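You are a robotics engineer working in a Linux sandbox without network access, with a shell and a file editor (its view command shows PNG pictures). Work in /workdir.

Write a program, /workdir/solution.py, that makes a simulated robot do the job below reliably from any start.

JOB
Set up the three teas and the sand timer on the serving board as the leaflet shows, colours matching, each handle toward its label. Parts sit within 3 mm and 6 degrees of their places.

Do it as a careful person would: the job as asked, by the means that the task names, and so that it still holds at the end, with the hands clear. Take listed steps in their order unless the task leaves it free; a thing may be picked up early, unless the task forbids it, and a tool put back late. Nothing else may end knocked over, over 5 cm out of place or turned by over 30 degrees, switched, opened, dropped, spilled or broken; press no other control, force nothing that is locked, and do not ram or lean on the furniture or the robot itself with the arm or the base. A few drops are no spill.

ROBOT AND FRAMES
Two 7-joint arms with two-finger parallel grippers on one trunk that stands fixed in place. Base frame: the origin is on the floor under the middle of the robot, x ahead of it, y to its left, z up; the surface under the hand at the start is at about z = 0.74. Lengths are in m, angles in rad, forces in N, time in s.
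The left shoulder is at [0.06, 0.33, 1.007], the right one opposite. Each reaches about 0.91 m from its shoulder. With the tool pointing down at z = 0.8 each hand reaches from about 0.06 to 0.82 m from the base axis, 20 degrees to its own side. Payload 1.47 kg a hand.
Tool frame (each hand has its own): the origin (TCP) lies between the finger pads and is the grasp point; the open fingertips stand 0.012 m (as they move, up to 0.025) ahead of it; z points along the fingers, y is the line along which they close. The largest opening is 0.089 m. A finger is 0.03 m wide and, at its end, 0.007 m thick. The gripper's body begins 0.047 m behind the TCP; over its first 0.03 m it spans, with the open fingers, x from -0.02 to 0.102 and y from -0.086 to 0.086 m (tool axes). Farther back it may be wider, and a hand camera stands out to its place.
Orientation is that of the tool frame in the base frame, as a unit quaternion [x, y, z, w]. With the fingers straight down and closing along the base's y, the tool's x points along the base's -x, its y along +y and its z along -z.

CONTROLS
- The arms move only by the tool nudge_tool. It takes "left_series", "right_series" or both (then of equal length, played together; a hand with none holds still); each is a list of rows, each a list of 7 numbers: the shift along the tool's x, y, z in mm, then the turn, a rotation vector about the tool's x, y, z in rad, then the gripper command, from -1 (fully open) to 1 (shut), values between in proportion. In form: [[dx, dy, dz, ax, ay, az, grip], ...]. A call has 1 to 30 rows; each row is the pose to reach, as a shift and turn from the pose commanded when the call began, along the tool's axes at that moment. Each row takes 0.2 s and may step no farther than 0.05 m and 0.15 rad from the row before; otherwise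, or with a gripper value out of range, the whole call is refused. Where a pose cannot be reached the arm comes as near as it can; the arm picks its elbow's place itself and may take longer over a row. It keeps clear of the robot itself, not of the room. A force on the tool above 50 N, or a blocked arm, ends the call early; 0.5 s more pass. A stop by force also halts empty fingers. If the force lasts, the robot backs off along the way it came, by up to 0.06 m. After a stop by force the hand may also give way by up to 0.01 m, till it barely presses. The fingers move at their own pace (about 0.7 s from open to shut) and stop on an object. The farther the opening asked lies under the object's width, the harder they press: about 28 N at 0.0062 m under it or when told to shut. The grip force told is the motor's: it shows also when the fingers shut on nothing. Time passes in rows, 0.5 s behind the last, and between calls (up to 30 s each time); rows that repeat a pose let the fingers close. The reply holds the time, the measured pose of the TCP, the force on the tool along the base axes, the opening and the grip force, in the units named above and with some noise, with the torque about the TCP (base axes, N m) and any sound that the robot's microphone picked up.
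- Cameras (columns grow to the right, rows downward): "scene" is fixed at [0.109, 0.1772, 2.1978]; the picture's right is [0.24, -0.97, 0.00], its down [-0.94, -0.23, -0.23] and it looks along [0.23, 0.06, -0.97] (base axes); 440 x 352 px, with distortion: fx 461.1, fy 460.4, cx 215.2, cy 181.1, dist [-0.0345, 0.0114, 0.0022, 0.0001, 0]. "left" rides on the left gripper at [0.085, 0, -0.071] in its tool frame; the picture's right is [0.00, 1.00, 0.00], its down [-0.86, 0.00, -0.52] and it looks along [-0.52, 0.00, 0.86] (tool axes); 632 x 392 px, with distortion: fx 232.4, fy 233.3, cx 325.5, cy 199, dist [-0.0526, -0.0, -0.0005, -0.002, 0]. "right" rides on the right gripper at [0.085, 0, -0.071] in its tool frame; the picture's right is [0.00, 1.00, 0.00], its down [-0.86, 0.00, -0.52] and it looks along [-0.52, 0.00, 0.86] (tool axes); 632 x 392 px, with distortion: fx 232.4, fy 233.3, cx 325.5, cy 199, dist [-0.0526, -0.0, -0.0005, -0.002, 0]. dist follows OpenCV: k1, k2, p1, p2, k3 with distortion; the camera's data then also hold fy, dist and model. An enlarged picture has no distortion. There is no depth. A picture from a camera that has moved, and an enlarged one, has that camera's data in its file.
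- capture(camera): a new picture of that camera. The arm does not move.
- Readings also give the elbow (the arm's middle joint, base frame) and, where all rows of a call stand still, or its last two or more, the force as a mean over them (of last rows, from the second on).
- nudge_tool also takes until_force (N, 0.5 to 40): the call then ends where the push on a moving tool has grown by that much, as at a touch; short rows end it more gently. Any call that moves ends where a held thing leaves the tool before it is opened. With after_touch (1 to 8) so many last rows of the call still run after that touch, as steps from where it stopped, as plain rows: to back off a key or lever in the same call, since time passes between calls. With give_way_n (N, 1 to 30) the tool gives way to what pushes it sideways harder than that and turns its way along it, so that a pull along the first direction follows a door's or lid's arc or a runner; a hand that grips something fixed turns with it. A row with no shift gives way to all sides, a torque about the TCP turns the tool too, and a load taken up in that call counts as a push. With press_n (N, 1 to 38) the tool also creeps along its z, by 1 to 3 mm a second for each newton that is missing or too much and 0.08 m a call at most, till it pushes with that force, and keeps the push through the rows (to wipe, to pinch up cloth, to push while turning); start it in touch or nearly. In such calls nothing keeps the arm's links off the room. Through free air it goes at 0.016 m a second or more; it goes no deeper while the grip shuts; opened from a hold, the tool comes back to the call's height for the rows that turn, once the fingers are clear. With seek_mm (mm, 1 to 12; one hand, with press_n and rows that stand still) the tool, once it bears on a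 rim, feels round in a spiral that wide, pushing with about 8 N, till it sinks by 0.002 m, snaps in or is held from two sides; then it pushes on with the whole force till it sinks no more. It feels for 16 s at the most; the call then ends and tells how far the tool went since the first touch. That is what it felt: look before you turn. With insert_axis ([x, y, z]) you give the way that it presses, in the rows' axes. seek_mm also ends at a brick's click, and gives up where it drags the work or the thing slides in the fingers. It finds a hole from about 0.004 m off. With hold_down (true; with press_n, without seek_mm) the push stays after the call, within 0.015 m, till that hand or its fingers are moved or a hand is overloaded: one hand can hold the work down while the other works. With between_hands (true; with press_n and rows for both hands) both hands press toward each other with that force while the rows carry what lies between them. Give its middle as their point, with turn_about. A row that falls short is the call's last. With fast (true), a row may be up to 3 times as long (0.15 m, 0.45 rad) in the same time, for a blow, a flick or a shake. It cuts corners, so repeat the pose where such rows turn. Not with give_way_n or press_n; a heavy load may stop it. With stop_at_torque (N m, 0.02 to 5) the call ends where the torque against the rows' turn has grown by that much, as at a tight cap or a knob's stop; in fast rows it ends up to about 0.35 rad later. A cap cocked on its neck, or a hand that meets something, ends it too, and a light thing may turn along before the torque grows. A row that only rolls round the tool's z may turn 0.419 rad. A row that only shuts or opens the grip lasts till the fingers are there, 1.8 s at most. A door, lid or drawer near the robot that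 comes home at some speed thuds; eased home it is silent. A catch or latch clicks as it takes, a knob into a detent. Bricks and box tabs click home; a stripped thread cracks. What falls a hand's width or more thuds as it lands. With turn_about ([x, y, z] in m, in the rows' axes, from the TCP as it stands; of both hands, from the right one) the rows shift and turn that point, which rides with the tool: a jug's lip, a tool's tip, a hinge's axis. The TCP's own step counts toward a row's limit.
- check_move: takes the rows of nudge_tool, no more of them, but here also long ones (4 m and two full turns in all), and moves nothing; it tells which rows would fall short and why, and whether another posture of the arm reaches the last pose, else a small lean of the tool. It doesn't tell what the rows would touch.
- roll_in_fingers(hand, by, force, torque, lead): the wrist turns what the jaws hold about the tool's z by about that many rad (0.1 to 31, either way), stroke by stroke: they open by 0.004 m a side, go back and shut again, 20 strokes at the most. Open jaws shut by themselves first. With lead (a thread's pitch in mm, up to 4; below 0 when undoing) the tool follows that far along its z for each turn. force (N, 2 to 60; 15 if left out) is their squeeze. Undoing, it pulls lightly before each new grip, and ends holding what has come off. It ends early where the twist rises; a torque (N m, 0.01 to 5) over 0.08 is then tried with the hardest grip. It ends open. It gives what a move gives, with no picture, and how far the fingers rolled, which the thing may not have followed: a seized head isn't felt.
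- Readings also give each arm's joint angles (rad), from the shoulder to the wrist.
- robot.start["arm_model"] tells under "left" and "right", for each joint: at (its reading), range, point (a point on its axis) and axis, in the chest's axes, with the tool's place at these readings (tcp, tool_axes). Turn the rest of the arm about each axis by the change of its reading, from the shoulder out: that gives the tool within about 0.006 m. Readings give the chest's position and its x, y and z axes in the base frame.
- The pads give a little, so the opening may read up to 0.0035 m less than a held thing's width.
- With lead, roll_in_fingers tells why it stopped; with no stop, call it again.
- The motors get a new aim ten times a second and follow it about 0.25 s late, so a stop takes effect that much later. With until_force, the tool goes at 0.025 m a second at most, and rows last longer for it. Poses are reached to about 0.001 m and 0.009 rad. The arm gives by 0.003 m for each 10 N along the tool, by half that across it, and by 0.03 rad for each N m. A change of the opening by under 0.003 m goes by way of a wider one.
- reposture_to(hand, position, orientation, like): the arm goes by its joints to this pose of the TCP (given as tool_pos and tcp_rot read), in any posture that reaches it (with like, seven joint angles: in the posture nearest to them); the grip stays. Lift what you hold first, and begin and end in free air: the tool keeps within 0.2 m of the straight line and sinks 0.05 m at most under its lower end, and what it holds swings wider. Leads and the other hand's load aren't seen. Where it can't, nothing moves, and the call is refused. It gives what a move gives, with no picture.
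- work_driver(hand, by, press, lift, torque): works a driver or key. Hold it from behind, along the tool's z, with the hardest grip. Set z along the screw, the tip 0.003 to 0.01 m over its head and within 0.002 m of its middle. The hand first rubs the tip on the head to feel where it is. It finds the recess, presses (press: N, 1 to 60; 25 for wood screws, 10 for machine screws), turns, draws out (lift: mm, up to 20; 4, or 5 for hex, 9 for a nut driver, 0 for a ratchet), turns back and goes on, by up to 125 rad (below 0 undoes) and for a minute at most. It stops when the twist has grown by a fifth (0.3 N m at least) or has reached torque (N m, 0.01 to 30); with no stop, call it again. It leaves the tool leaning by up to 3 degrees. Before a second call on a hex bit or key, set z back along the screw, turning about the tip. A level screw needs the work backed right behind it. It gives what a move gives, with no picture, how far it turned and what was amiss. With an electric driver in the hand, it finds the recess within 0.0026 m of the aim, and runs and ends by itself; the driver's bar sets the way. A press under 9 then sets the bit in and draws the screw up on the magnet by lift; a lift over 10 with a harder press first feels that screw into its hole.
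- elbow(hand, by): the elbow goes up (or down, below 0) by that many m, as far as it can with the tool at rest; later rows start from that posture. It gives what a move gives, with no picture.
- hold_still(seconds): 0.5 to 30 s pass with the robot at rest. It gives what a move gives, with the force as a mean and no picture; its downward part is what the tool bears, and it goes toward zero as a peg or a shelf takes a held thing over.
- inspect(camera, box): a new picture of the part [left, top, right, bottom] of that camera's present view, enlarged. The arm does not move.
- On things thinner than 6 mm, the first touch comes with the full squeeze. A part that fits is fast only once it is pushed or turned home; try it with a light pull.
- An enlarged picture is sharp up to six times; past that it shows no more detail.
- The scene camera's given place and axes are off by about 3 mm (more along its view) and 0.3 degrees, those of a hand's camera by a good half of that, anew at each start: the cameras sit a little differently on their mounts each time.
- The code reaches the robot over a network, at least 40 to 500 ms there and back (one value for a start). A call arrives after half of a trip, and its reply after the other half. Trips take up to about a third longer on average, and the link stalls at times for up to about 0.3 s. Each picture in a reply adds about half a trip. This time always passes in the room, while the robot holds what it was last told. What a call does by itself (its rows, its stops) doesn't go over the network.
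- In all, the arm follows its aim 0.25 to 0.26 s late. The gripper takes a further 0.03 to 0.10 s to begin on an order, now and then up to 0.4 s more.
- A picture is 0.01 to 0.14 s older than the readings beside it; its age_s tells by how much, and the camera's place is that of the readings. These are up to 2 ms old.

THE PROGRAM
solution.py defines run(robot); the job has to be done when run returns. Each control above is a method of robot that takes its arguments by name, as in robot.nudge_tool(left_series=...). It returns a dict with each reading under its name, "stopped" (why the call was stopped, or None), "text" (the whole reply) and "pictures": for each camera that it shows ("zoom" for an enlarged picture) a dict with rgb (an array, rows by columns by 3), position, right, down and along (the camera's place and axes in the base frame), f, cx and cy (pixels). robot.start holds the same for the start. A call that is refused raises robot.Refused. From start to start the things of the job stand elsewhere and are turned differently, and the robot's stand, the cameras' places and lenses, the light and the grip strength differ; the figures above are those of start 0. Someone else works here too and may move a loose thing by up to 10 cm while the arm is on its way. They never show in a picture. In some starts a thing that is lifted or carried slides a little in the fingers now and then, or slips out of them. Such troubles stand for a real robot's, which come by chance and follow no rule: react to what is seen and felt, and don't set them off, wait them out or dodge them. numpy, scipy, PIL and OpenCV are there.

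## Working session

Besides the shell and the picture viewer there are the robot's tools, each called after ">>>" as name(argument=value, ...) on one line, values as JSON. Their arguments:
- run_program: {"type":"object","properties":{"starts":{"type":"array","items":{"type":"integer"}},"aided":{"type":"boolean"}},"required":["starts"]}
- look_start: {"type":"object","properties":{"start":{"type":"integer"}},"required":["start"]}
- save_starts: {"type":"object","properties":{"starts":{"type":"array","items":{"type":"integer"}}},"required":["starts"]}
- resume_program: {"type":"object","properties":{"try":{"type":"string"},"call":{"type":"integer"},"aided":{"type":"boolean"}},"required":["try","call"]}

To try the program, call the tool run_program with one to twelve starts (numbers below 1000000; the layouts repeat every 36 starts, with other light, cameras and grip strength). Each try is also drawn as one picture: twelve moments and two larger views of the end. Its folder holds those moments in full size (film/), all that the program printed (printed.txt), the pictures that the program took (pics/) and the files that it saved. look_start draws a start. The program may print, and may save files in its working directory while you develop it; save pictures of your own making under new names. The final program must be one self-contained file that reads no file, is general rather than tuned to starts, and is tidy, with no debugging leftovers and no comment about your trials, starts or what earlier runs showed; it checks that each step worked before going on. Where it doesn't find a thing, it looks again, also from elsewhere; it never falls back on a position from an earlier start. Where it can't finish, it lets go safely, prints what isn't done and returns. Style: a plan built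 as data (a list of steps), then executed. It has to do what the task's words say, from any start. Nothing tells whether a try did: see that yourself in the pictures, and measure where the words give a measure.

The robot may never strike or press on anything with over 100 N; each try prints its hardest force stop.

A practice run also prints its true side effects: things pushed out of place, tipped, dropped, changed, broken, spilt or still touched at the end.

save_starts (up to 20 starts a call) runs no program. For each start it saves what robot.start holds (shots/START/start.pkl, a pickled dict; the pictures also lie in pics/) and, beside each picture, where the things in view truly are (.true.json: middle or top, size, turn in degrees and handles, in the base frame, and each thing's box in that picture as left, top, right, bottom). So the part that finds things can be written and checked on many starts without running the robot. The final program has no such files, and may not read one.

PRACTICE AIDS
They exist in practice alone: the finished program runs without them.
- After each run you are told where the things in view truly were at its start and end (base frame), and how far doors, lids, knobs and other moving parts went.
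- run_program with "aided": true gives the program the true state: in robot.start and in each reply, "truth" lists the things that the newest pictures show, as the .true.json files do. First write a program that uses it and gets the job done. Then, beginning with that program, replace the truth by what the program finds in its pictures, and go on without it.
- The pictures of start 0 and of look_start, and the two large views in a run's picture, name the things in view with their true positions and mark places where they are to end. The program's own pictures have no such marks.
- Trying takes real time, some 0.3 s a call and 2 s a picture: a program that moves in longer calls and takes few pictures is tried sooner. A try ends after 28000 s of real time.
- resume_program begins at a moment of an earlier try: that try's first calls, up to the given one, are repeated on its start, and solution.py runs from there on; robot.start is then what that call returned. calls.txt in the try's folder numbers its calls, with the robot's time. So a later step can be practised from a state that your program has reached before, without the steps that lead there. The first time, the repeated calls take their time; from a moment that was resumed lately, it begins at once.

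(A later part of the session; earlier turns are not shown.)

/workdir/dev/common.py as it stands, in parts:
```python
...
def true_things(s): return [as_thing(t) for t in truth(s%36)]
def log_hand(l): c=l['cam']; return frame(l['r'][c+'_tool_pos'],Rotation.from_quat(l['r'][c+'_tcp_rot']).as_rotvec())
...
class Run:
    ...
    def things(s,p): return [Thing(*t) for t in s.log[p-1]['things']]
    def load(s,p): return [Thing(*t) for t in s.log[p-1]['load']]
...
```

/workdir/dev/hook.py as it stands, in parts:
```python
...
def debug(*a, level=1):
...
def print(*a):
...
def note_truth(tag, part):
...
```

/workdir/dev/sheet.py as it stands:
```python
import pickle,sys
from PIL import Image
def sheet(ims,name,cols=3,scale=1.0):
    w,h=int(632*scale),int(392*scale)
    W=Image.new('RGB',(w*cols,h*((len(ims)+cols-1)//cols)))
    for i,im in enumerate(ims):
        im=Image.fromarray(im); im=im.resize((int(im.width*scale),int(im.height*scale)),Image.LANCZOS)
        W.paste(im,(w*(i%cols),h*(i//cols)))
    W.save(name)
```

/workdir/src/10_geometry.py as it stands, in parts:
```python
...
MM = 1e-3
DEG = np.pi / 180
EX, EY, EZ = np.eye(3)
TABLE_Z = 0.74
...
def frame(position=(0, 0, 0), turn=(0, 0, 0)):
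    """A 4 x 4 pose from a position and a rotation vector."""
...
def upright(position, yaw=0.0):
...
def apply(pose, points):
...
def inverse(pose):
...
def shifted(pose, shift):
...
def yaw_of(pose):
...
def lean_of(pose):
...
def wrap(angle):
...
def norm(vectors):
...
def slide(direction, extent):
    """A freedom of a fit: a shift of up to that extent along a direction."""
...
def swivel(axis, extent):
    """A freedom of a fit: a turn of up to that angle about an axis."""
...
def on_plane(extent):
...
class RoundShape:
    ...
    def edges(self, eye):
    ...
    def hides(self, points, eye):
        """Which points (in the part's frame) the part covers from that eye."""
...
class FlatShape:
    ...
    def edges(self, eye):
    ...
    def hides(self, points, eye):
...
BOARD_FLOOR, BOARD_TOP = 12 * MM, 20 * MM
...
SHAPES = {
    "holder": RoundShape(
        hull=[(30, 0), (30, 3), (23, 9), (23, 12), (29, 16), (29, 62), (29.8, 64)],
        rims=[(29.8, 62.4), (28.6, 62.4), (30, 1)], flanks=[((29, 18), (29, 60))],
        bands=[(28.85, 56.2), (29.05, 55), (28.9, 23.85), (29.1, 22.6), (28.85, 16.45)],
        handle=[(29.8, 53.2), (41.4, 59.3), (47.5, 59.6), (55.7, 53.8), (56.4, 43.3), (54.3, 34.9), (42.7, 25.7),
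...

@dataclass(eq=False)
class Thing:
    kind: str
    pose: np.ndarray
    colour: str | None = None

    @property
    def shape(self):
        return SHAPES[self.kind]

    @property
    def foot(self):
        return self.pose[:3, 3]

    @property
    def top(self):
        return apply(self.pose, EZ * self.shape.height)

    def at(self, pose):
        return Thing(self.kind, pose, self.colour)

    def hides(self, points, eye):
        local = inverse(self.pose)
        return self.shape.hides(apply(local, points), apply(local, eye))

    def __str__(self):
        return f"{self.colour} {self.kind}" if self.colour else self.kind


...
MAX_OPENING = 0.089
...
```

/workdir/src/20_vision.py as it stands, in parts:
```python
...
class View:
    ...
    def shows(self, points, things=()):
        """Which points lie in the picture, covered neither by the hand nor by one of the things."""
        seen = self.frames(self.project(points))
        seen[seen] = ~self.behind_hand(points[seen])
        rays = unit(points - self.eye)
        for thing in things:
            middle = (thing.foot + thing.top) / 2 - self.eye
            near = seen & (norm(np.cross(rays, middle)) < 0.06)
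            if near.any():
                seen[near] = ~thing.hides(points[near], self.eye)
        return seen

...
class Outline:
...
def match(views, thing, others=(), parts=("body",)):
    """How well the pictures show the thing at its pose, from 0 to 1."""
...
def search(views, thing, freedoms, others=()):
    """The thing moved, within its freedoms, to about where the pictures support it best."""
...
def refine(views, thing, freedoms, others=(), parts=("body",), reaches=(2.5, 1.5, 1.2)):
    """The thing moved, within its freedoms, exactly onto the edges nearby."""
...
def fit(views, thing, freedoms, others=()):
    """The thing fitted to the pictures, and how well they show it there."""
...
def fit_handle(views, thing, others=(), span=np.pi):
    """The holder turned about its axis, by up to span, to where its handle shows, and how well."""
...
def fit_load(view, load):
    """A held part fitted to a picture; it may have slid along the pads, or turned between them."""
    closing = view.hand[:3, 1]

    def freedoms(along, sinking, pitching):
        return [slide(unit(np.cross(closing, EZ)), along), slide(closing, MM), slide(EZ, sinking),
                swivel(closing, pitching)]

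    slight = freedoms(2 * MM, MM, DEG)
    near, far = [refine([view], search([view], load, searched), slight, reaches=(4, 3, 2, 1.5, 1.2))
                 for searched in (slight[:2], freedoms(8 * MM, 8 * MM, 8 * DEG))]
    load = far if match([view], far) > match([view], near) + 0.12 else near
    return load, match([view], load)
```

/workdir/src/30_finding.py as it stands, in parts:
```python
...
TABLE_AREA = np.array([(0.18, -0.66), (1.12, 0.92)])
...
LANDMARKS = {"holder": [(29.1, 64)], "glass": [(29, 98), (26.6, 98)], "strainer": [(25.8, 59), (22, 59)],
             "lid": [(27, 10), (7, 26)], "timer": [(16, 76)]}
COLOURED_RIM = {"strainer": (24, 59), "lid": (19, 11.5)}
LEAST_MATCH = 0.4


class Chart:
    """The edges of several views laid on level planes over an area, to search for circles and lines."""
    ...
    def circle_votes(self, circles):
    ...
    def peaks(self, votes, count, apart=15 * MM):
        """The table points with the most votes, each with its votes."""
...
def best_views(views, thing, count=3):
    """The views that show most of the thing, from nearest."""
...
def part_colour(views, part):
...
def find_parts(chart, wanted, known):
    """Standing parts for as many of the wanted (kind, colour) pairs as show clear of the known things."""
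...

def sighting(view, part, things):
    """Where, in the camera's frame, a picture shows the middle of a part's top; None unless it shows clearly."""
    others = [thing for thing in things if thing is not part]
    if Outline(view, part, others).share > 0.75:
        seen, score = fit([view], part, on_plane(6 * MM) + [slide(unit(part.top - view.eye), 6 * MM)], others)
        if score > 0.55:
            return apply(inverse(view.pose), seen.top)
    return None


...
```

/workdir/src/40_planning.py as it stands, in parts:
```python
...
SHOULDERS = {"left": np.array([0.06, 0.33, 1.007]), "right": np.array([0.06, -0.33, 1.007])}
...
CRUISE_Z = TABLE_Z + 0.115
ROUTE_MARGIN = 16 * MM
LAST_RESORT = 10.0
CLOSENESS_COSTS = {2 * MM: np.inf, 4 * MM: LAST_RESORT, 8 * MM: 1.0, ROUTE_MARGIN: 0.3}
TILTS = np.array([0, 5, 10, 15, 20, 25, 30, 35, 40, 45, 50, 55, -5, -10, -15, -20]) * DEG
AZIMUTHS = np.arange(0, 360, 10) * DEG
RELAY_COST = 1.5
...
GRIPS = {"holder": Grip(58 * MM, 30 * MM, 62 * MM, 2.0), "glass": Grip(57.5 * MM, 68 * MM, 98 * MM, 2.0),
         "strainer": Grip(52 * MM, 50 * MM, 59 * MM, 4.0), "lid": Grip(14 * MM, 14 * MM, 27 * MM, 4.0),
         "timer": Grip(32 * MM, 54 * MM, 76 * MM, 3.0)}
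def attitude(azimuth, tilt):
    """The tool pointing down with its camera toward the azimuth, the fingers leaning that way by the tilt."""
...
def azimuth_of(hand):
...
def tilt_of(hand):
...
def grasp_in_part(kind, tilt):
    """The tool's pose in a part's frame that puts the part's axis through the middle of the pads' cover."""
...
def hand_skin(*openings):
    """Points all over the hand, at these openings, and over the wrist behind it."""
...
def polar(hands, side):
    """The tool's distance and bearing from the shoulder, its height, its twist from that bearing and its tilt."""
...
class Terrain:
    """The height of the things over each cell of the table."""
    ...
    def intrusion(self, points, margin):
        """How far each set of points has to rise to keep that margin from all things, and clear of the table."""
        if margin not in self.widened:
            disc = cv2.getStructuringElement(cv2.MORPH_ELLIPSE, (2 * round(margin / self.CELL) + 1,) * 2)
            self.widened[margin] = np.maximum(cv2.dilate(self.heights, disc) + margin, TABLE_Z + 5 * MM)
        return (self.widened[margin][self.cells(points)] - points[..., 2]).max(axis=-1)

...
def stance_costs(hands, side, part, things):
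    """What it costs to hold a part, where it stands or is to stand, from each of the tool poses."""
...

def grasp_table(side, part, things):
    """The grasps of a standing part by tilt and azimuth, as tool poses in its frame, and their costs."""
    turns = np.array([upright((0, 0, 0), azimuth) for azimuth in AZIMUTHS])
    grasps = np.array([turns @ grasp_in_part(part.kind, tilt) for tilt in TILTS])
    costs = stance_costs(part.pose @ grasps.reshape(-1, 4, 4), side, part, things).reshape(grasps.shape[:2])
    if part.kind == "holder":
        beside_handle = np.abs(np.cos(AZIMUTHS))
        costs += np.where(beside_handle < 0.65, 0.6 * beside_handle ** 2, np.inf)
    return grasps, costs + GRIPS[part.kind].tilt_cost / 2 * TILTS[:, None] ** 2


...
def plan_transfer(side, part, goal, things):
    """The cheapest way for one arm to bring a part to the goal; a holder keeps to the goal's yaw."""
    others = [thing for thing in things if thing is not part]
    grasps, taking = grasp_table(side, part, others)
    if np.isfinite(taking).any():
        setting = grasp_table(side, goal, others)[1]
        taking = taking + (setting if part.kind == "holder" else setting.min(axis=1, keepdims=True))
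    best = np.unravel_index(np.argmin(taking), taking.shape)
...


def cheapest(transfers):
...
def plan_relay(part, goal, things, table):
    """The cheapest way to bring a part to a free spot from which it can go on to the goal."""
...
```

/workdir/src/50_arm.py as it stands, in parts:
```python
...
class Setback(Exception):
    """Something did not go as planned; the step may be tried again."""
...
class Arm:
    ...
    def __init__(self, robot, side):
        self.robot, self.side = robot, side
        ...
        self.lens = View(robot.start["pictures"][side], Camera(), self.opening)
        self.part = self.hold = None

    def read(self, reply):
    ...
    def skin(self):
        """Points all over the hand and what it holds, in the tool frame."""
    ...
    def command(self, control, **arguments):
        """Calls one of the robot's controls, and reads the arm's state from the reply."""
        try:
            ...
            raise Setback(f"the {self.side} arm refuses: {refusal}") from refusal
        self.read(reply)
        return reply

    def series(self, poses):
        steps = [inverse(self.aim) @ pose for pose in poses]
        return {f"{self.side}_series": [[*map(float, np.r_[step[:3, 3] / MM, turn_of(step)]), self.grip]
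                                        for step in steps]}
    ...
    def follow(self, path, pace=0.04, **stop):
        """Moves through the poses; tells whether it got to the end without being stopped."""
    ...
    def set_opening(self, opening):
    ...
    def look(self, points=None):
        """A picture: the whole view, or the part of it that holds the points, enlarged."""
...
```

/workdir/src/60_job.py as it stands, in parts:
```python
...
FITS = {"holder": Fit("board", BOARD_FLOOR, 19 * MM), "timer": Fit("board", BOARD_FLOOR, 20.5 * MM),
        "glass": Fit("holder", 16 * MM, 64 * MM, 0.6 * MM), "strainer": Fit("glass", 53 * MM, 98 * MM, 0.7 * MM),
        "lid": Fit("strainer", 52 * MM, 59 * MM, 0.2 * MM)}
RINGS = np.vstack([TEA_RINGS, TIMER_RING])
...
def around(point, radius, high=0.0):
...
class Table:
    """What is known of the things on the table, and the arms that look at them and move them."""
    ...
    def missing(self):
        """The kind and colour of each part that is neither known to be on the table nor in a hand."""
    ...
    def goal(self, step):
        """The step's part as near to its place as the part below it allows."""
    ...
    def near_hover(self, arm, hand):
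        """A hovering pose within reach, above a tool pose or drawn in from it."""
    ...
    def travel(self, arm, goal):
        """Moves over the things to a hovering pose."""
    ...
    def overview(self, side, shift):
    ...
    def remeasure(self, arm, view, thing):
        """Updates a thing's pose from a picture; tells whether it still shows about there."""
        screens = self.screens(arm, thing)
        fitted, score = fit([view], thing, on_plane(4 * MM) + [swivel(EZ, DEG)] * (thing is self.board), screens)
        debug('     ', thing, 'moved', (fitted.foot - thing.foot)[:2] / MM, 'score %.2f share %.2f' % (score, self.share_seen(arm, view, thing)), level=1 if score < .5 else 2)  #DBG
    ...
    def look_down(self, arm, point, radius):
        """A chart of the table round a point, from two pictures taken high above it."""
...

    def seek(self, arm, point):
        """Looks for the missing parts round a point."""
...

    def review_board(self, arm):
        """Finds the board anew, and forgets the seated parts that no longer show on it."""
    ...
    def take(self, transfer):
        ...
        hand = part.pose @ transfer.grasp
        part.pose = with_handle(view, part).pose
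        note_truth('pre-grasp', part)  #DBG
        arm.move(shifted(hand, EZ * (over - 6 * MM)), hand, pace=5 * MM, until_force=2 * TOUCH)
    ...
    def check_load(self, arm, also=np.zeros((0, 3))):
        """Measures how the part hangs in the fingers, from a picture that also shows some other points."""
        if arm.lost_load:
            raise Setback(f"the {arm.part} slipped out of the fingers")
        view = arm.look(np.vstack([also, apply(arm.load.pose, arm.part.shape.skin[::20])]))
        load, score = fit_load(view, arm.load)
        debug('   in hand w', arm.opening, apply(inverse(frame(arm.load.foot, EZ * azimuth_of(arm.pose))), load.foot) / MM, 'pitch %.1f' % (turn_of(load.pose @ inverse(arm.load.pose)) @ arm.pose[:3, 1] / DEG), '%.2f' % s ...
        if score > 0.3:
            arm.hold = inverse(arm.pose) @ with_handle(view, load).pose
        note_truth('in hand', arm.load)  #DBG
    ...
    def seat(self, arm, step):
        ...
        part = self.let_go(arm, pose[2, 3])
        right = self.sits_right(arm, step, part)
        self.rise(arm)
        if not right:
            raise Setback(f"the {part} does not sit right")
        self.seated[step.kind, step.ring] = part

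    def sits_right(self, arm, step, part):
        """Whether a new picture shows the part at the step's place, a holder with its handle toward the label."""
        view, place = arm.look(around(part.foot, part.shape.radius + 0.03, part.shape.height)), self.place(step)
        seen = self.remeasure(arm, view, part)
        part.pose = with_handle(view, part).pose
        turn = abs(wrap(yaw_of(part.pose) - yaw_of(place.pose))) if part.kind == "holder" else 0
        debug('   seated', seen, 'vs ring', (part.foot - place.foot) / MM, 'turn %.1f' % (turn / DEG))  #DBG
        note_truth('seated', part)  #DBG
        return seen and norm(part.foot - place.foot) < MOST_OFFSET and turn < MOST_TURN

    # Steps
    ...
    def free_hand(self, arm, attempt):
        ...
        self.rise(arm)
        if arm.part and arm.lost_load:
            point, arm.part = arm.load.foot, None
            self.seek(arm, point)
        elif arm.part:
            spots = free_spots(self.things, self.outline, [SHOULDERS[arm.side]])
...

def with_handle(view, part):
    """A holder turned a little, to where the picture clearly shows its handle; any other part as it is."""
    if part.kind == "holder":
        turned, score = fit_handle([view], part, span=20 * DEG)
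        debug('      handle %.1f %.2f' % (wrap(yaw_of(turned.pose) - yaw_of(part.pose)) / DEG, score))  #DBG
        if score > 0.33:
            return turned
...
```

>>> run_program(starts=[1,43], aided=true)

```text
start 1: the program ran to its end; ended at 521 s after 337 calls; force stops 0; side effects: glass holder was dropped, not set down; glass holder was dropped, not set down; strainer lid green was dropped, not set down; picture: runs/019_start1/film.png
truly, at the start (base frame, m): serving board middle [0.612, 0.151, 0.75], turned -90.0 degrees; glass holder middle [0.42, 0.415, 0.772], turned -174.0 degrees; tea glass middle [0.615, 0.465, 0.789], turned -64.0 degrees; black strainer middle [0.459, -0.182, 0.769], turned 113.0 degrees; black strainer lid middle [0.371, 0.124, 0.753], turned -72.0 degrees; glass holder middle [0.532, 0.575, 0.772], turned -61.0 degrees; tea glass middle [0.745, 0.12, 0.789], turned 92.0 degrees; green strainer middle [0.768, 0.466, 0.769], turned -97.0 degrees; green strainer lid middle [0.479, 0.114, 0.753], turned 116.0 degrees; glass holder middle [0.727, -0.244, 0.772], turned -91.0 degrees; tea glass middle [0.747, -0.097, 0.789], turned 139.0 degrees; pink strainer middle [0.457, 0.012, 0.769], turned 87.0 degrees; pink strainer lid middle [0.444, 0.231, 0.753], turned -23.0 degrees; sand timer middle [0.403, -0.086, 0.778], turned -36.0 degrees
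truly, at the end (base frame, m): serving board middle [0.612, 0.151, 0.75], turned -90.0 degrees; glass holder middle [0.395, 0.37, 0.772], turned -154.0 degrees; tea glass middle [0.615, 0.465, 0.789], turned -64.0 degrees; black strainer middle [0.388, -0.231, 0.766], turned 126.0 degrees; black strainer lid middle [0.392, 0.144, 0.753], turned -76.0 degrees; glass holder middle [0.558, 0.595, 0.772], turned -69.0 degrees; tea glass middle [0.743, 0.037, 0.767], turned -9.0 degrees; green strainer middle [0.785, 0.424, 0.769], turned -92.0 degrees; green strainer lid middle [0.482, 0.104, 0.753], turned 116.0 degrees; glass holder middle [0.75, -0.248, 0.772], turned -112.0 degrees; tea glass middle [0.747, -0.097, 0.789], turned 139.0 degrees; pink strainer middle [0.47, 0.011, 0.769], turned 83.0 degrees; pink strainer lid middle [0.436, 0.232, 0.753], turned -19.0 degrees; sand timer middle [0.403, -0.086, 0.778], turned -36.0 degrees
[c112 p20] pink lid tilt 0 h 115 (array([24.,  3.]), 0.753, 0)
[c127 p24] green lid tilt 0 h 115 (array([-27.,  -0.]), 0.753, 0)
[c142 p28] black lid tilt 0 h 115 (array([ 1., -6.]), 0.753, 0)
[c159 p32] green strainer tilt 15 h 115 (array([-13., -32.]), 0.769, 0)
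[c184 p36] pink strainer tilt 0 h 109 (array([ 25., -31.]), 0.769, 0)
[c199 p40] black strainer tilt 0 h 116 (array([-42., -64.]), 0.766, 78)
[c216 p44] holder tilt 5 h 115 (array([-7., 25.]), 0.772, 0)
[c242 p48] holder tilt 0 h 115 (array([  0., -48.]), 0.772, 0)
[c259 p52] holder tilt 0 h 115 (array([43., 22.]), 0.772, 0)
[c274 p55] timer the black strainer is not where it was
[c297 p59] glass tilt 15 h 115 (array([-33., -89.]), 0.767, 88)
[c314 p62] glass the holder is not where it was
[c330 p65] glass the holder is not where it was

start 43: the program ran to its end; ended at 566 s after 351 calls; force stops 0; side effects: sand timer on the floor; strainer lid pink was dropped, not set down; tea glass was dropped, not set down; strainer lid black was dropped, not set down; picture: runs/019_start43/film.png
truly, at the start (base frame, m): serving board middle [0.527, 0.203, 0.75], turned -94.0 degrees; glass holder middle [0.528, 0.486, 0.772], turned -84.0 degrees; tea glass middle [0.669, 0.571, 0.789], turned -10.0 degrees; black strainer middle [0.372, -0.089, 0.769], turned -163.0 degrees; black strainer lid middle [0.442, 0.596, 0.753], turned 0.0 degrees; glass holder middle [0.433, 0.691, 0.772], turned -52.0 degrees; tea glass middle [0.678, 0.033, 0.789], turned 117.0 degrees; green strainer middle [0.364, 0.47, 0.769], turned 178.0 degrees; green strainer lid middle [0.402, -0.192, 0.753], turned 87.0 degrees; glass holder middle [0.62, -0.218, 0.772], turned 15.0 degrees; tea glass middle [0.575, -0.05, 0.789], turned 65.0 degrees; pink strainer middle [0.687, 0.189, 0.769], turned -156.0 degrees; pink strainer lid middle [0.36, 0.049, 0.753], turned -124.0 degrees; sand timer middle [0.332, 0.215, 0.778], turned -41.0 degrees
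truly, at the end (base frame, m): serving board middle [0.527, 0.203, 0.75], turned -94.0 degrees; glass holder middle [0.568, 0.43, 0.772], turned -45.0 degrees; tea glass middle [0.668, 0.567, 0.789], turned -15.0 degrees; black strainer middle [0.38, -0.097, 0.769], turned -152.0 degrees; black strainer lid middle [0.446, 0.596, 0.753], turned -18.0 degrees; glass holder middle [0.452, 0.745, 0.772], turned -88.0 degrees; tea glass middle [0.621, 0.14, 0.766], turned -176.0 degrees; green strainer middle [0.37, 0.467, 0.769], turned -174.0 degrees; green strainer lid middle [0.41, -0.197, 0.753], turned 82.0 degrees; glass holder middle [0.606, -0.166, 0.772], turned 22.0 degrees; tea glass middle [0.575, -0.05, 0.789], turned 65.0 degrees; pink strainer middle [0.704, 0.268, 0.769], turned -154.0 degrees; pink strainer lid middle [0.352, 0.051, 0.753], turned -119.0 degrees
[c124 p20] pink lid tilt 0 h 115 (array([23.,  4.]), 0.753, 0)
[c139 p24] green lid tilt 0 h 115 (array([-23.,   5.]), 0.753, 0)
[c160 p28] black lid tilt 0 h 115 (array([-16., -25.]), 0.753, 0)
[c173 p31] pink strainer the pink strainer is not where it was
[c193 p35] green strainer tilt 0 h 115 (array([-24.,   8.]), 0.769, 0)
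[c215 p39] black strainer tilt 0 h 115 (array([ 20., -37.]), 0.769, 0)
[c232 p43] holder tilt 0 h 115 (array([17., 22.]), 0.772, 0)
[c257 p47] holder tilt 0 h 115 (array([-8., 74.]), 0.772, 0)
[c272 p51] holder tilt 0 h 116 (array([ 51., -74.]), 0.772, 0)
[c288 p55] timer tilt 0 h 115 (array([213., 175.]), 0.016, 90)
[c306 p58] glass the holder is not where it was
[c330 p62] glass tilt 10 h 115 (array([-88., 101.]), 0.766, 88)
[c345 p66] glass tilt 0 h 116 (array([-2., 28.]), 0.789, 0)
```

```bash
cd /workdir
cd dev; cat > rel.py <<'E'
from common import *
import re
def vec(l,a): return np.array(re.search(re.escape(a)+r'\s*\[([^\]]*)\]',l).group(1).split(),float)
rows={}; hs=[]
for d in sorted(sum([glob.glob(f'/workdir/runs/{a}*') for a in sys.argv[1:]],[])):
    L=pickle.load(open(d+'/log.pkl','rb'))['log']; lines=open(d+'/debug.txt').read().split('\n')
    for i,l in enumerate(lines):
        if 'seated True' in l:
            p=int(re.search(r' p(\d+)',l).group(1)); H=log_hand(L[p-1]); m=[x for x in lines[i-2:i] if ' moved ' in x][-1]
            kind=m.split(' moved')[0].split()[-1]; v=vec(m,'moved'); A=attitude(azimuth_of(H),0)[:2,:2]
            tr=vec(lines[i+1],'est-true')[:2] if 'truth' in lines[i+1] else np.zeros(2)
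            rows.setdefault(kind,[]).append([*(v@A),tilt_of(H)/DEG,norm(vec(l,'ring')),*(tr@A)])
            if kind=='holder': hs.append((float(lines[i-1].split()[-1]),float(lines[i+1].split('yaw')[1])))
for k,r in rows.items():
    r=np.array(r); big=np.abs(r[:,2])>12
    print(k,len(r),'shift mean',r[:,:2].mean(0).round(2),'sd',r[:,:2].std(0).round(2),'tilted',r[big,:2].mean(0).round(2),r[big,:2].std(0).round(2),'S pct',np.percentile(r[:,3],[50,90,100]).round(1),'est-true',r[:,4:].mean(0).round(2),r[:,4:].std(0).round(2))
hs=np.array(hs); print(np.sort(hs[:,0])[:12], np.abs(hs[:,1]).max())
E
python rel.py 016_ 017_
```

```text
holder 62 shift mean [0.01 0.01] sd [0.25 0.19] tilted [0.11 0.03] [0.17 0.13] S pct [0.5 0.7 1. ] est-true [0.07 0.04] [0.38 0.33]
glass 60 shift mean [-0.19 -0.04] sd [0.61 0.27] tilted [-0.27 -0.11] [1.02 0.26] S pct [0.6 1.4 2.1] est-true [-0.05 -0.02] [0.32 0.3 ]
strainer 60 shift mean [ 0.02 -0.02] sd [0.31 0.24] tilted [ 0.03 -0.17] [0.22 0.13] S pct [0.6 1.3 2. ] est-true [ 0.16 -0.03] [0.34 0.33]
lid 60 shift mean [ 0.03 -0.03] sd [0.29 0.28] tilted [nan nan] [nan nan] S pct [0.8 1.7 2.3] est-true [0.16 0.03] [0.35 0.33]
timer 20 shift mean [-0.43 -0.22] sd [0.38 0.47] tilted [-0.5 -0.4] [0.36 0.78] S pct [0.6 1.1 1.6] est-true [-0.26  0.04] [0.5  0.35]
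[0.29 0.39 0.42 0.43 0.43 0.43 0.43 0.44 0.45 0.46 0.47 0.47] 0.7/workdir/dev/rel.py:16: RuntimeWarning: Mean of empty slice.
  print(k,len(r),'shift mean',r[:,:2].mean(0).round(2),'sd',r[:,:2].std(0).round(2),'tilted',r[big,:2].mean(0).round(2),r[big,:2].std(0).round(2),'S pct',np.percentile(r[:,3],[50,90,100]).round(1),'est-true',r[:,4:].mean(0).round(2),r[:,4:].std(0).round(2))
numpy/_core/_methods.py:136: RuntimeWarning: invalid value encountered in divide
  ret = um.true_divide(
numpy/_core/_methods.py:222: RuntimeWarning: Degrees of freedom <= 0 for slice
  ret = _var(a, axis=axis, dtype=dtype, out=out, ddof=ddof,
numpy/_core/_methods.py:180: RuntimeWarning: invalid value encountered in divide
  arrmean = um.true_divide(arrmean, div, out=arrmean,
numpy/_core/_methods.py:211: RuntimeWarning: invalid value encountered in divide
  ret = um.true_divide(
```

```bash
cd /workdir; python - <<'E'
def sub(s,a,b,n=1):
    assert s.count(a)>=1,(a,); return s.replace(a,b) if n==0 else s.replace(a,b,n)
# geometry
p='src/10_geometry.py'; s=open(p).read()
s=sub(s,'''    def at(self, pose):
''','''    @property
    def middle(self):
        return (self.foot + self.top) / 2

    @property
    def lies(self):
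        return lean_of(self.pose) > 45 * DEG

    def leeway(self, extent):
        """The freedoms of a fit: a shift over the table; the board may also turn, and a fallen part also tip."""
        if self.kind == "board":
            return on_plane(extent) + [swivel(EZ, DEG)]
        tipping = [slide(EZ, extent), swivel(self.pose[:3, 0], 5 * DEG), swivel(self.pose[:3, 1], 5 * DEG)]
        return on_plane(extent) + tipping * (lean_of(self.pose) > 0.01 * DEG)

    def at(self, pose):
''')
s=sub(s,"tipping * (lean_of(self.pose) > 0.01 * DEG)","(tipping if lean_of(self.pose) > 0.01 * DEG else [])")
open(p,'w').write(s)
# vision
p='src/20_vision.py'; s=open(p).read()
s=sub(s,'''            middle = (thing.foot + thing.top) / 2 - self.eye
            near = seen & (norm(np.cross(rays, middle)) < 0.06)''','''            near = seen & (norm(np.cross(rays, thing.middle - self.eye)) < 0.06)''')
a=s.index('    slight = freedoms(2 * MM, MM, DEG)')
s=s[:a]+'''    def fitted(searched):
        found = refine([view], search([view], load, searched), slight, reaches=(4, 3, 2, 1.5, 1.2))
        return found, match([view], found)

    slight = freedoms(2 * MM, MM, DEG)
    best = fitted(slight[:2])
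    for extent, good_enough in ((8, 0.75), (18, 0.45)):
        if best[1] < good_enough and (wider := fitted(freedoms(extent * MM, extent * MM, extent * DEG)))[1] > best[1] + 0.12:
            best = wider
    return best
'''
s=sub(s,'''        if best[1] < good_enough and (wider := fitted(freedoms(extent * MM, extent * MM, extent * DEG)))[1] > best[1] + 0.12:
            best = wider
''','''        if best[1] < good_enough:
            wider = fitted(freedoms(extent * MM, extent * MM, extent * DEG))
            best = wider if wider[1] > best[1] + 0.12 else best
''')
open(p,'w').write(s)
# finding
p='src/30_finding.py'; s=open(p).read()
s=sub(s,"LEAST_MATCH = 0.4\n",'LYING_LEAN = {"glass": 87.6 * DEG, "strainer": 78.5 * DEG, "timer": 90 * DEG}\nLEAST_MATCH = 0.4\n')
s=sub(s,'''def sighting(view''','''def fallen_votes(chart, kind):
    """The poses, over the origin, in which a fallen part may rest, each with the chart's votes for it."""
    shape = SHAPES[kind]
    yield frame(turn=EY * DEG), chart.circle_votes(np.add(LANDMARKS[kind], (0, BOARD_FLOOR / MM)))
    for heading in np.arange(0, 360, 10) * DEG if kind in LYING_LEAN else []:
        pose = upright((0, 0, 0), heading) @ frame(turn=EY * LYING_LEAN[kind]) @ frame(-EZ * shape.height / 2)
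        pose = shifted(pose, -EZ * apply(pose, shape.skin)[:, 2].min())
        eye = apply(inverse(pose), EZ)
        rows = shape.edges(eye)
        rows = rows[~shape.hides(rows[:, :3], eye)]
        points, tangents = apply(pose, rows[:, :3]), rows[:, 3:] @ pose[:3, :3].T
        points[:, 2] = shape.radius
        yield pose, chart.votes(np.c_[points, tangents])


def find_fallen(chart, kind, colour, known):
    """A part that lies on its side, or has come to rest on the board; None unless one shows clearly."""
    terrain, guesses = Terrain(known), []
    for pose, votes in fallen_votes(chart, kind):
        for point, count in chart.peaks(votes, 8):
            guess = Thing(kind, shifted(pose, point), colour)
            rise = terrain.intrusion(apply(guess.pose, guess.shape.skin[::20]), 0) - TABLE_MARGIN
            if rise < BOARD_TOP:
                guesses.append((count, guess.at(shifted(guess.pose, EZ * max(rise, 0)))))
    fits = []
    for _, guess in sorted(guesses, key=lambda pair: -pair[0])[:20]:
        views = best_views(chart.views, guess)
        guess = search(views, guess, on_plane(12 * MM) + [swivel(EZ, 10 * DEG)], known)
        part, score = fit(views, guess, guess.leeway(5 * MM), known)
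        if score > 0.45 and (colour is None or part_colour(views, part) == colour):
            fits.append((score, fit_handle(views, part)[0] if kind == "holder" else part))
    return max(fits, key=lambda pair: pair[0], default=(0, None))[1]


def sighting(view''')
open(p,'w').write(s)
# planning
p='src/40_planning.py'; s=open(p).read()
s=sub(s,"ROUTE_MARGIN = 16 * MM\n","ROUTE_MARGIN, TABLE_MARGIN = 16 * MM, 5 * MM\n")
s=sub(s,"TABLE_Z + 5 * MM)","TABLE_Z + TABLE_MARGIN)")
s=sub(s,"AZIMUTHS = np","RIGHTING_TILTS = np.array([45, 50, 55, 60, 65, 70, 75, 80, -35, -40, -45, -50, -55, -60]) * DEG\nAZIMUTHS = np")
a=s.index('def grasp_table('); b=s.index('@dataclass\nclass Transfer')
s=s[:a]+'''def grasp_table(side, part, tilts, things):
    """The grasps of a part by tilt and azimuth, as tool poses in its frame, and their costs."""
    turns = np.array([upright((0, 0, 0), azimuth) for azimuth in AZIMUTHS])
    hands = part.pose @ np.array([turns @ grasp_in_part(part.kind, tilt) for tilt in tilts])
    if part.lies:
        lowest = (hands[..., 2, :3] @ hand_skin(GRIPS[part.kind].width).T).min(axis=-1) + hands[..., 2, 3]
        hands[..., 2, 3] += (TABLE_Z + TABLE_MARGIN + MM - lowest).clip(0, 13 * MM)
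    costs = stance_costs(hands.reshape(-1, 4, 4), side, part, things).reshape(hands.shape[:2])
    costs[np.abs(hands[..., 2, 1]) > 6 * DEG] = np.inf
    if part.kind == "holder":
        beside_handle = np.abs(np.cos(AZIMUTHS))
        costs += np.where(beside_handle < 0.65, 0.6 * beside_handle ** 2, np.inf)
    return inverse(part.pose) @ hands, costs + GRIPS[part.kind].tilt_cost / 2 * tilts[:, None] ** 2


'''+s[b:]
s=sub(s,'''    grasps, taking = grasp_table(side, part, others)
''','''    tilts = RIGHTING_TILTS if part.lies else TILTS
    grasps, taking = grasp_table(side, part, tilts, others)
''')
s=sub(s,"grasp_table(side, goal, others)[1]","grasp_table(side, goal, tilts, others)[1]")
open(p,'w').write(s)
# arm
p='src/50_arm.py'; s=open(p).read()
a=s.index('    @property\n    def lost_load'); b=s.index('    @property\n    def skin')
s=s[:a]+s[b:]
s=sub(s,"self.part = self.hold = None","self.part = self.hold = self.dropped = None")
s=sub(s,'''        """Calls one of the robot's controls, and reads the arm's state from the reply."""''','''        """Calls one of the robot's controls; reads from the reply where the arm is and whether it kept its load."""''')
s=sub(s,'''        self.read(reply)
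        return reply
''','''        self.read(reply)
        if self.part and self.opening < GRIPS[self.part.kind].width - 8 * MM:
            self.aim, self.dropped, self.part = self.pose, self.load, None
            raise Setback(f"the {self.dropped} slipped out of the fingers")
        return reply
''')
open(p,'w').write(s)
# job
p='src/60_job.py'; s=open(p).read()
s=sub(s,'''        if arm.lost_load:
            raise Setback(f"the {arm.part} slipped out of the fingers")
        view =''','''        view =''')
s=sub(s,'''            if arm.lost_load:
                raise Setback(f"the {arm.part} slipped out of the fingers")
''','')
s=sub(s,'''        if arm.part and arm.lost_load:
            point, arm.part = arm.load.foot, None
            self.seek(arm, point)
''','''        if arm.dropped:
            point, arm.dropped = arm.dropped.foot, None
            self.seek(arm, point)
''')
s=sub(s,'64 * MM, 0.6 * MM)','64 * MM, 1.1 * MM)'); s=sub(s,'98 * MM, 0.7 * MM)','98 * MM, 1.1 * MM)'); s=sub(s,'59 * MM, 0.2 * MM)','59 * MM, 0.5 * MM)')
s=sub(s,"on_plane(4 * MM) + [swivel(EZ, DEG)] * (thing is self.board), screens)","thing.leeway(4 * MM), screens)")
a=s.index('    def seek(self'); b=s.index('    def review_board(')
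s=s[:a]+'''    def find_missing(self, chart):
        """Adds those of the missing parts that a chart shows, standing or fallen."""
        debug('   missing', self.missing())  #DBG
        self.things += find_parts(chart, self.missing(), self.things)
        for kind, colour in self.missing():
            if part := find_fallen(chart, kind, colour, self.things):
                debug('   fallen', part, part.middle, 'lean %.0f' % (lean_of(part.pose) / DEG))  #DBG
                note_truth('fallen', part)  #DBG
                self.things.append(part)

    def seek(self, arm, point):
        """Looks for the missing parts round a point."""
        self.find_missing(self.look_down(arm, point, 0.22))

    def seek_everywhere(self, shifts):
        """Looks over the whole table, from other angles each time, as long as parts are missing."""
        for shift in shifts:
            if self.missing():
                debug('   seek everywhere')  #DBG
                self.find_missing(Chart(self.overview("left", shift) + self.overview("right", shift), TABLE_AREA))

'''+s[b:]
s=sub(s,"part.pose = with_handle(view, part).pose\n        note_truth('pre-grasp'","part.pose = with_handle([view], part).pose\n        note_truth('pre-grasp'")
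s=sub(s,'''        load, score = fit_load(view, arm.load)''','''        load, score = fit_load(view, arm.load)''')
s=sub(s,"with_handle(view, load).pose","with_handle([view], load).pose")
s=sub(s,'''        right = self.sits_right(arm, step, part)
        self.rise(arm)
        if not right:
''','''        if not self.sits_right(arm, step, part):
''')
a=s.index('    def sits_right('); b=s.index("        debug('   seated'")
s=s[:a]+'''    def sits_right(self, arm, step, part):
        """Whether the rising hand sees the part at the step's place, a holder with its handle toward the label."""
        place, region = self.place(step), around(part.foot, part.shape.radius + 0.03, part.shape.height)
        view, turn = arm.look(region), 0.0
        seen = self.remeasure(arm, view, part)
        self.rise(arm)
        if part.kind == "holder":
            part.pose = with_handle([view, arm.look(region)], part, least=0).pose
            turn = abs(wrap(yaw_of(part.pose) - yaw_of(place.pose)))
'''+s[b:]
s=sub(s,'''def with_handle(view, part):
    """A holder turned a little, to where the picture clearly shows its handle; any other part as it is."""''','''def with_handle(views, part, least=0.3):
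    """A holder turned a little, to where the pictures show its handle that clearly; any other part as it is."""''')
s=sub(s,"fit_handle([view], part, span","fit_handle(views, part, span"); s=sub(s,"if score > 0.33:","if score > least:")
open(p,'w').write(s)
E
cat > dev/inject.py <<'E'

INJ = {'todo': None}
def _slip(table, arm, mode, rng):
    start = arm.aim
    if mode == 'tip':
        a = (48 * DEG - abs(tilt_of(start))) * (-1 if polar(start, arm.side)[3] ** 2 < 2 and tilt_of(start) < .2 else np.sign(tilt_of(start) + 1e-3))
        arm.follow([start @ frame(turn=EY * a)])
        arm.follow([shifted(arm.aim, -EZ * min(.085, arm.load.foot[2] - .77))], .02, until_force=3)
    rows = arm.series([arm.aim] * 6)
    for row in rows[arm.side + '_series']: row[6] = 1 - 2 * (arm.opening + .006) / MAX_OPENING
    arm.robot.nudge_tool(**rows)
    part, arm.part = arm.part, None; g = arm.grip; arm.grip = rows[arm.side + '_series'][0][6]
    arm.follow([shifted(arm.aim, EZ * (start[2, 3] - arm.aim[2, 3])), start]); arm.part = part
    debug('INJECT', mode, part); arm.set_opening(0)
_take, _seat = Table.take, Table.find_seat
def _todo(table):
    if INJ['todo'] is None:
        INJ['rng'] = rng = np.random.default_rng(int(table.board.foot[0] * 1e3))
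        INJ['todo'] = list(INJECTIONS)
    return INJ['todo']
def take(self, transfer):
    arm = _take(self, transfer); key = (str(arm.part), 'tip')
    if key in _todo(self): _todo(self).remove(key); _slip(self, arm, 'tip', INJ['rng'])
    return arm
def find_seat(self, arm, step, turn):
    key = (str(arm.part), 'board')
    if key in _todo(self):
        _todo(self).remove(key); rng = INJ['rng']
        spot = apply(self.board.pose, (rng.uniform(-.1, .15), rng.choice([-.04, -.03]), 0))
        hand = self.goal(step).pose @ turn @ inverse(arm.hold)
        self.travel(arm, self.near_hover(arm, shifted(hand, (spot - self.goal(step).foot) * (1, 1, 0))))
        _slip(self, arm, 'drop', rng)
    return _seat(self, arm, step, turn)
Table.take, Table.find_seat = take, find_seat
E
echo "INJECTIONS = [('glass', 'tip'), ('green strainer', 'tip'), ('timer', 'tip')]" > dev/inj1.py
sh build.sh hook inject inj1
cd dev; cat > t20.py <<'E'
from common import *
rng=np.random.default_rng(0); res={}
for n in range(int(sys.argv[1]),int(sys.argv[1])+15):
    T=true_things(n); kind=['glass','strainer','timer'][n%3]; part=[t for t in T if t.kind==kind][0]; T.remove(part)
    if kind!='glass': T=[t for t in T if t.kind in('board','leaflet','lid')]
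    else: T=[t for t in T if t.kind!='holder']
    board=[t for t in T if t.kind=='board'][0]; sh=SHAPES[kind]
    for k in range(2):
        for _ in range(50):
            pose=upright((0,0,0),rng.uniform(0,6.28))@frame(turn=EY*LYING_LEAN[kind])@frame(-EZ*sh.height/2); pose=shifted(pose,-EZ*apply(pose,sh.skin)[:,2].min()+part.foot+[*rng.uniform(-.1,.1,2),0])
            if Terrain(T).intrusion(apply(pose,sh.skin),0)<5.1*MM: break
        ly=part.at(pose); goal=Thing(kind,board.pose@frame((*RINGS[3 if kind=='timer' else 1],{'glass':.028,'strainer':.081,'timer':.012}[kind])))
        out=cv2.convexHull(np.vstack([t.foot[:2] for t in true_things(n)]).astype('f4')); t0=time.time()
        d=cheapest(plan_transfer(s,ly,goal,T+[ly]) for s in SHOULDERS); r=plan_relay(ly,goal,T+[ly],out); b=cheapest([d,r])
        print(n,kind,ly.middle[:2].round(2),'head %.0f'%(np.arctan2(pose[1,2],pose[0,2])/DEG),'direct %.1f relay %.1f'%(d.cost,r.cost),b.side,'tilt %.0f'%(tilt_of(b.grasp)/DEG),'%.0fs'%(time.time()-t0))
E
OMP_NUM_THREADS=1 python t20.py 0
```

```text
0 glass [0.44 0.58] head -131 direct 11.3 relay 12.7 left tilt -45 5s
0 glass [0.55 0.76] head 6 direct inf relay inf left tilt 45 1s
1 strainer [ 0.5  -0.17] head -142 direct 1.7 relay 3.0 right tilt -35 8s
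1 strainer [ 0.52 -0.28] head -24 direct 2.5 relay 4.0 right tilt 45 4s
2 timer [ 0.26 -0.05] head -51 direct 1.2 relay 2.7 right tilt -35 6s
2 timer [ 0.43 -0.09] head 63 direct 1.5 relay 3.0 left tilt -35 6s
3 glass [0.66 0.1 ] head 108 direct inf relay inf left tilt 45 2s
3 glass [0.71 0.22] head 45 direct inf relay inf left tilt 45 1s
4 strainer [ 0.43 -0.01] head -139 direct 1.6 relay 3.1 left tilt -35 6s
4 strainer [ 0.49 -0.08] head -7 direct 2.5 relay 3.5 right tilt 45 4s
5 timer [0.45 0.02] head -112 direct 1.5 relay 2.9 right tilt -35 7s
5 timer [0.48 0.06] head -100 direct 1.5 relay 2.9 right tilt -35 7s
6 glass [0.58 0.52] head 175 direct 0.8 relay 2.3 left tilt -35 6s
6 glass [0.52 0.4 ] head 129 direct 0.9 relay 2.3 left tilt -35 6s
7 strainer [ 0.34 -0.11] head -146 direct 1.6 relay 3.1 left tilt -35 5s
7 strainer [ 0.32 -0.06] head -40 direct 1.7 relay 3.1 right tilt -35 5s
8 timer [0.83 0.08] head 30 direct inf relay inf left tilt 45 0s
8 timer [ 0.84 -0.07] head 86 direct inf relay inf left tilt 45 1s
9 glass [0.37 0.57] head 121 direct 0.9 relay 2.3 left tilt -35 4s
9 glass [0.38 0.49] head -73 direct 0.8 relay 2.3 left tilt -35 4s
10 strainer [ 0.46 -0.16] head 146 direct 1.7 relay 3.0 right tilt -35 7s
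10 strainer [ 0.48 -0.05] head -151 direct 1.6 relay 3.0 left tilt -35 5s
11 timer [ 0.64 -0.33] head 72 direct 1.6 relay 3.1 right tilt -35 3s
11 timer [ 0.57 -0.22] head 38 direct 3.5 relay 5.0 right tilt 60 4s
12 glass [0.9 0.6] head 158 direct inf relay inf left tilt 45 1s
12 glass [0.83 0.7 ] head 153 direct inf relay inf left tilt 45 1s
13 strainer [ 0.34 -0.2 ] head -19 direct 1.8 relay 3.2 right tilt -35 6s
13 strainer [ 0.35 -0.19] head 179 direct 1.5 relay 3.0 left tilt -35 4s
14 timer [ 0.39 -0.01] head -25 direct 1.3 relay 2.7 right tilt -35 5s
14 timer [ 0.56 -0.16] head -26 direct 2.6 relay 4.1 right tilt 50 5s
```

>>> run_program(starts=[43,47,54], aided=true)

```text
start 43: the program ran to its end; ended at 938 s after 572 calls; force stops 0; side effects: none; picture: runs/020_start43/film.png
truly, at the start (base frame, m): serving board middle [0.527, 0.203, 0.75], turned -94.0 degrees; glass holder middle [0.528, 0.486, 0.772], turned -84.0 degrees; tea glass middle [0.669, 0.571, 0.789], turned -10.0 degrees; black strainer middle [0.372, -0.089, 0.769], turned -163.0 degrees; black strainer lid middle [0.442, 0.596, 0.753], turned 0.0 degrees; glass holder middle [0.433, 0.691, 0.772], turned -52.0 degrees; tea glass middle [0.678, 0.033, 0.789], turned 117.0 degrees; green strainer middle [0.364, 0.47, 0.769], turned 178.0 degrees; green strainer lid middle [0.402, -0.192, 0.753], turned 87.0 degrees; glass holder middle [0.62, -0.218, 0.772], turned 15.0 degrees; tea glass middle [0.575, -0.05, 0.789], turned 65.0 degrees; pink strainer middle [0.687, 0.189, 0.769], turned -156.0 degrees; pink strainer lid middle [0.36, 0.049, 0.753], turned -124.0 degrees; sand timer middle [0.332, 0.215, 0.778], turned -41.0 degrees
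truly, at the end (base frame, m): serving board middle [0.527, 0.203, 0.75], turned -94.0 degrees; glass holder middle [0.53, 0.234, 0.784], turned -95.0 degrees; tea glass middle [0.546, 0.232, 0.817], turned -75.0 degrees; black strainer middle [0.553, 0.327, 0.85], turned -118.0 degrees; black strainer lid middle [0.553, 0.327, 0.886], turned -34.0 degrees; glass holder middle [0.538, 0.328, 0.784], turned -95.0 degrees; tea glass middle [0.539, 0.137, 0.817], turned 93.0 degrees; green strainer middle [0.547, 0.233, 0.85], turned 117.0 degrees; green strainer lid middle [0.546, 0.232, 0.886], turned 133.0 degrees; glass holder middle [0.523, 0.138, 0.784], turned -94.0 degrees; tea glass middle [0.553, 0.326, 0.817], turned 97.0 degrees; pink strainer middle [0.539, 0.138, 0.85], turned -170.0 degrees; pink strainer lid middle [0.538, 0.138, 0.886], turned -108.0 degrees; sand timer middle [0.341, 0.213, 0.756], turned -109.0 degrees
[c212 p40] glass on ring 1: the glass slipped out of the fingers
[c343 p69] green strainer on ring 2: the green strainer slipped out of the fingers
[c501 p104] timer on ring 4: the timer slipped out of the fingers
[c520 p106] timer on ring 4: the right arm can't follow its route
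[c531 p106] timer on ring 4: the right arm can't follow its route
[c542 p106] timer on ring 4: the right arm can't follow its route
[c553 p106] timer on ring 4: the right arm can't follow its route
[c564 p106] timer on ring 4: the right arm can't follow its route
[c568 p106] not done: timer on ring 4

start 47: the program ran to its end; ended at 459 s after 274 calls; force stops 0; side effects: none; picture: runs/020_start47/film.png
truly, at the start (base frame, m): serving board middle [0.555, 0.15, 0.75], turned -90.0 degrees; glass holder middle [0.428, 0.266, 0.772], turned -6.0 degrees; tea glass middle [0.774, 0.527, 0.789], turned -44.0 degrees; black strainer middle [0.684, 0.041, 0.769], turned -120.0 degrees; black strainer lid middle [0.361, 0.367, 0.753], turned 175.0 degrees; glass holder middle [0.394, 0.538, 0.772], turned -140.0 degrees; tea glass middle [0.382, -0.046, 0.789], turned 31.0 degrees; green strainer middle [0.676, 0.327, 0.769], turned -6.0 degrees; green strainer lid middle [0.391, 0.051, 0.753], turned 11.0 degrees; glass holder middle [0.606, -0.11, 0.772], turned -108.0 degrees; tea glass middle [0.485, -0.164, 0.789], turned 36.0 degrees; pink strainer middle [0.359, -0.158, 0.769], turned 12.0 degrees; pink strainer lid middle [0.415, 0.158, 0.753], turned -92.0 degrees; sand timer middle [0.548, -0.301, 0.778], turned 14.0 degrees
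truly, at the end (base frame, m): serving board middle [0.555, 0.15, 0.75], turned -90.0 degrees; glass holder middle [0.556, 0.18, 0.784], turned -90.0 degrees; tea glass middle [0.774, 0.527, 0.789], turned -44.0 degrees; black strainer middle [0.684, 0.041, 0.769], turned -120.0 degrees; black strainer lid middle [0.361, 0.367, 0.753], turned 175.0 degrees; glass holder middle [0.556, 0.275, 0.784], turned -90.0 degrees; tea glass middle [0.38, -0.044, 0.789], turned 31.0 degrees; green strainer middle [0.676, 0.327, 0.769], turned -6.0 degrees; green strainer lid middle [0.391, 0.051, 0.753], turned 11.0 degrees; glass holder middle [0.556, 0.086, 0.784], turned -90.0 degrees; tea glass middle [0.429, -0.107, 0.767], turned 44.0 degrees; pink strainer middle [0.359, -0.158, 0.769], turned 12.0 degrees; pink strainer lid middle [0.415, 0.158, 0.753], turned -92.0 degrees; sand timer middle [0.548, -0.301, 0.778], turned 14.0 degrees
[c221 p40] glass on ring 1: the glass slipped out of the fingers
[c251 p45] glass on ring 1: the glass is not where it was
[c255 p45] glass on ring 1: the glass is out of reach
[c259 p45] glass on ring 1: the glass is out of reach
[c263 p45] glass on ring 1: the glass is out of reach
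[c267 p45] glass on ring 1: the glass is out of reach
[c271 p45] not done: glass on ring 1
[c271 p45] not done: glass on ring 2
[c271 p45] not done: glass on ring 3
[c271 p45] not done: black strainer on ring 1
[c271 p45] not done: green strainer on ring 2
[c271 p45] not done: pink strainer on ring 3
[c271 p45] not done: black lid on ring 1
[c271 p45] not done: green lid on ring 2
[c271 p45] not done: pink lid on ring 3
[c271 p45] not done: timer on ring 4

start 54: the program ran to its end; ended at 1141 s after 709 calls; force stops 0; side effects: none; picture: runs/020_start54/film.png
truly, at the start (base frame, m): serving board middle [0.505, 0.15, 0.75], turned -90.0 degrees; glass holder middle [0.553, 0.64, 0.772], turned 23.0 degrees; tea glass middle [0.378, 0.519, 0.789], turned -98.0 degrees; black strainer middle [0.504, -0.294, 0.769], turned -153.0 degrees; black strainer lid middle [0.64, 0.215, 0.753], turned 147.0 degrees; glass holder middle [0.552, 0.509, 0.772], turned 70.0 degrees; tea glass middle [0.647, 0.016, 0.789], turned 16.0 degrees; green strainer middle [0.313, 0.351, 0.769], turned -3.0 degrees; green strainer lid middle [0.31, -0.147, 0.753], turned -55.0 degrees; glass holder middle [0.41, -0.302, 0.772], turned 2.0 degrees; tea glass middle [0.416, -0.143, 0.789], turned -124.0 degrees; pink strainer middle [0.524, -0.094, 0.769], turned -26.0 degrees; pink strainer lid middle [0.331, 0.208, 0.753], turned 177.0 degrees; sand timer middle [0.387, -0.001, 0.778], turned -114.0 degrees
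truly, at the end (base frame, m): serving board middle [0.505, 0.15, 0.75], turned -90.0 degrees; glass holder middle [0.507, 0.275, 0.784], turned -91.0 degrees; tea glass middle [0.522, 0.086, 0.817], turned -100.0 degrees; black strainer middle [0.523, 0.275, 0.85], turned -114.0 degrees; black strainer lid middle [0.523, 0.275, 0.886], turned 177.0 degrees; glass holder middle [0.506, 0.086, 0.784], turned -90.0 degrees; tea glass middle [0.522, 0.275, 0.817], turned 36.0 degrees; green strainer middle [0.521, 0.18, 0.85], turned -25.0 degrees; green strainer lid middle [0.522, 0.181, 0.886], turned -15.0 degrees; glass holder middle [0.507, 0.18, 0.784], turned -90.0 degrees; tea glass middle [0.521, 0.18, 0.817], turned -114.0 degrees; pink strainer middle [0.522, 0.085, 0.85], turned -16.0 degrees; pink strainer lid middle [0.522, 0.085, 0.886], turned 157.0 degrees; sand timer middle [0.345, -0.044, 0.756], turned 32.0 degrees
[c228 p41] glass on ring 1: the glass slipped out of the fingers
[c354 p68] glass on ring 3: the glass does not go in
[c384 p73] glass on ring 3: the glass is not where it was
[c464 p88] green strainer on ring 2: the green strainer slipped out of the fingers
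[c653 p123] timer on ring 4: the timer slipped out of the fingers
[c686 p129] timer on ring 4: the timer is not under the hand
[c690 p129] timer on ring 4: the timer is out of reach
[c694 p129] timer on ring 4: the timer is out of reach
[c698 p129] timer on ring 4: the timer is out of reach
[c702 p129] timer on ring 4: the timer is out of reach
[c706 p129] not done: timer on ring 4
```

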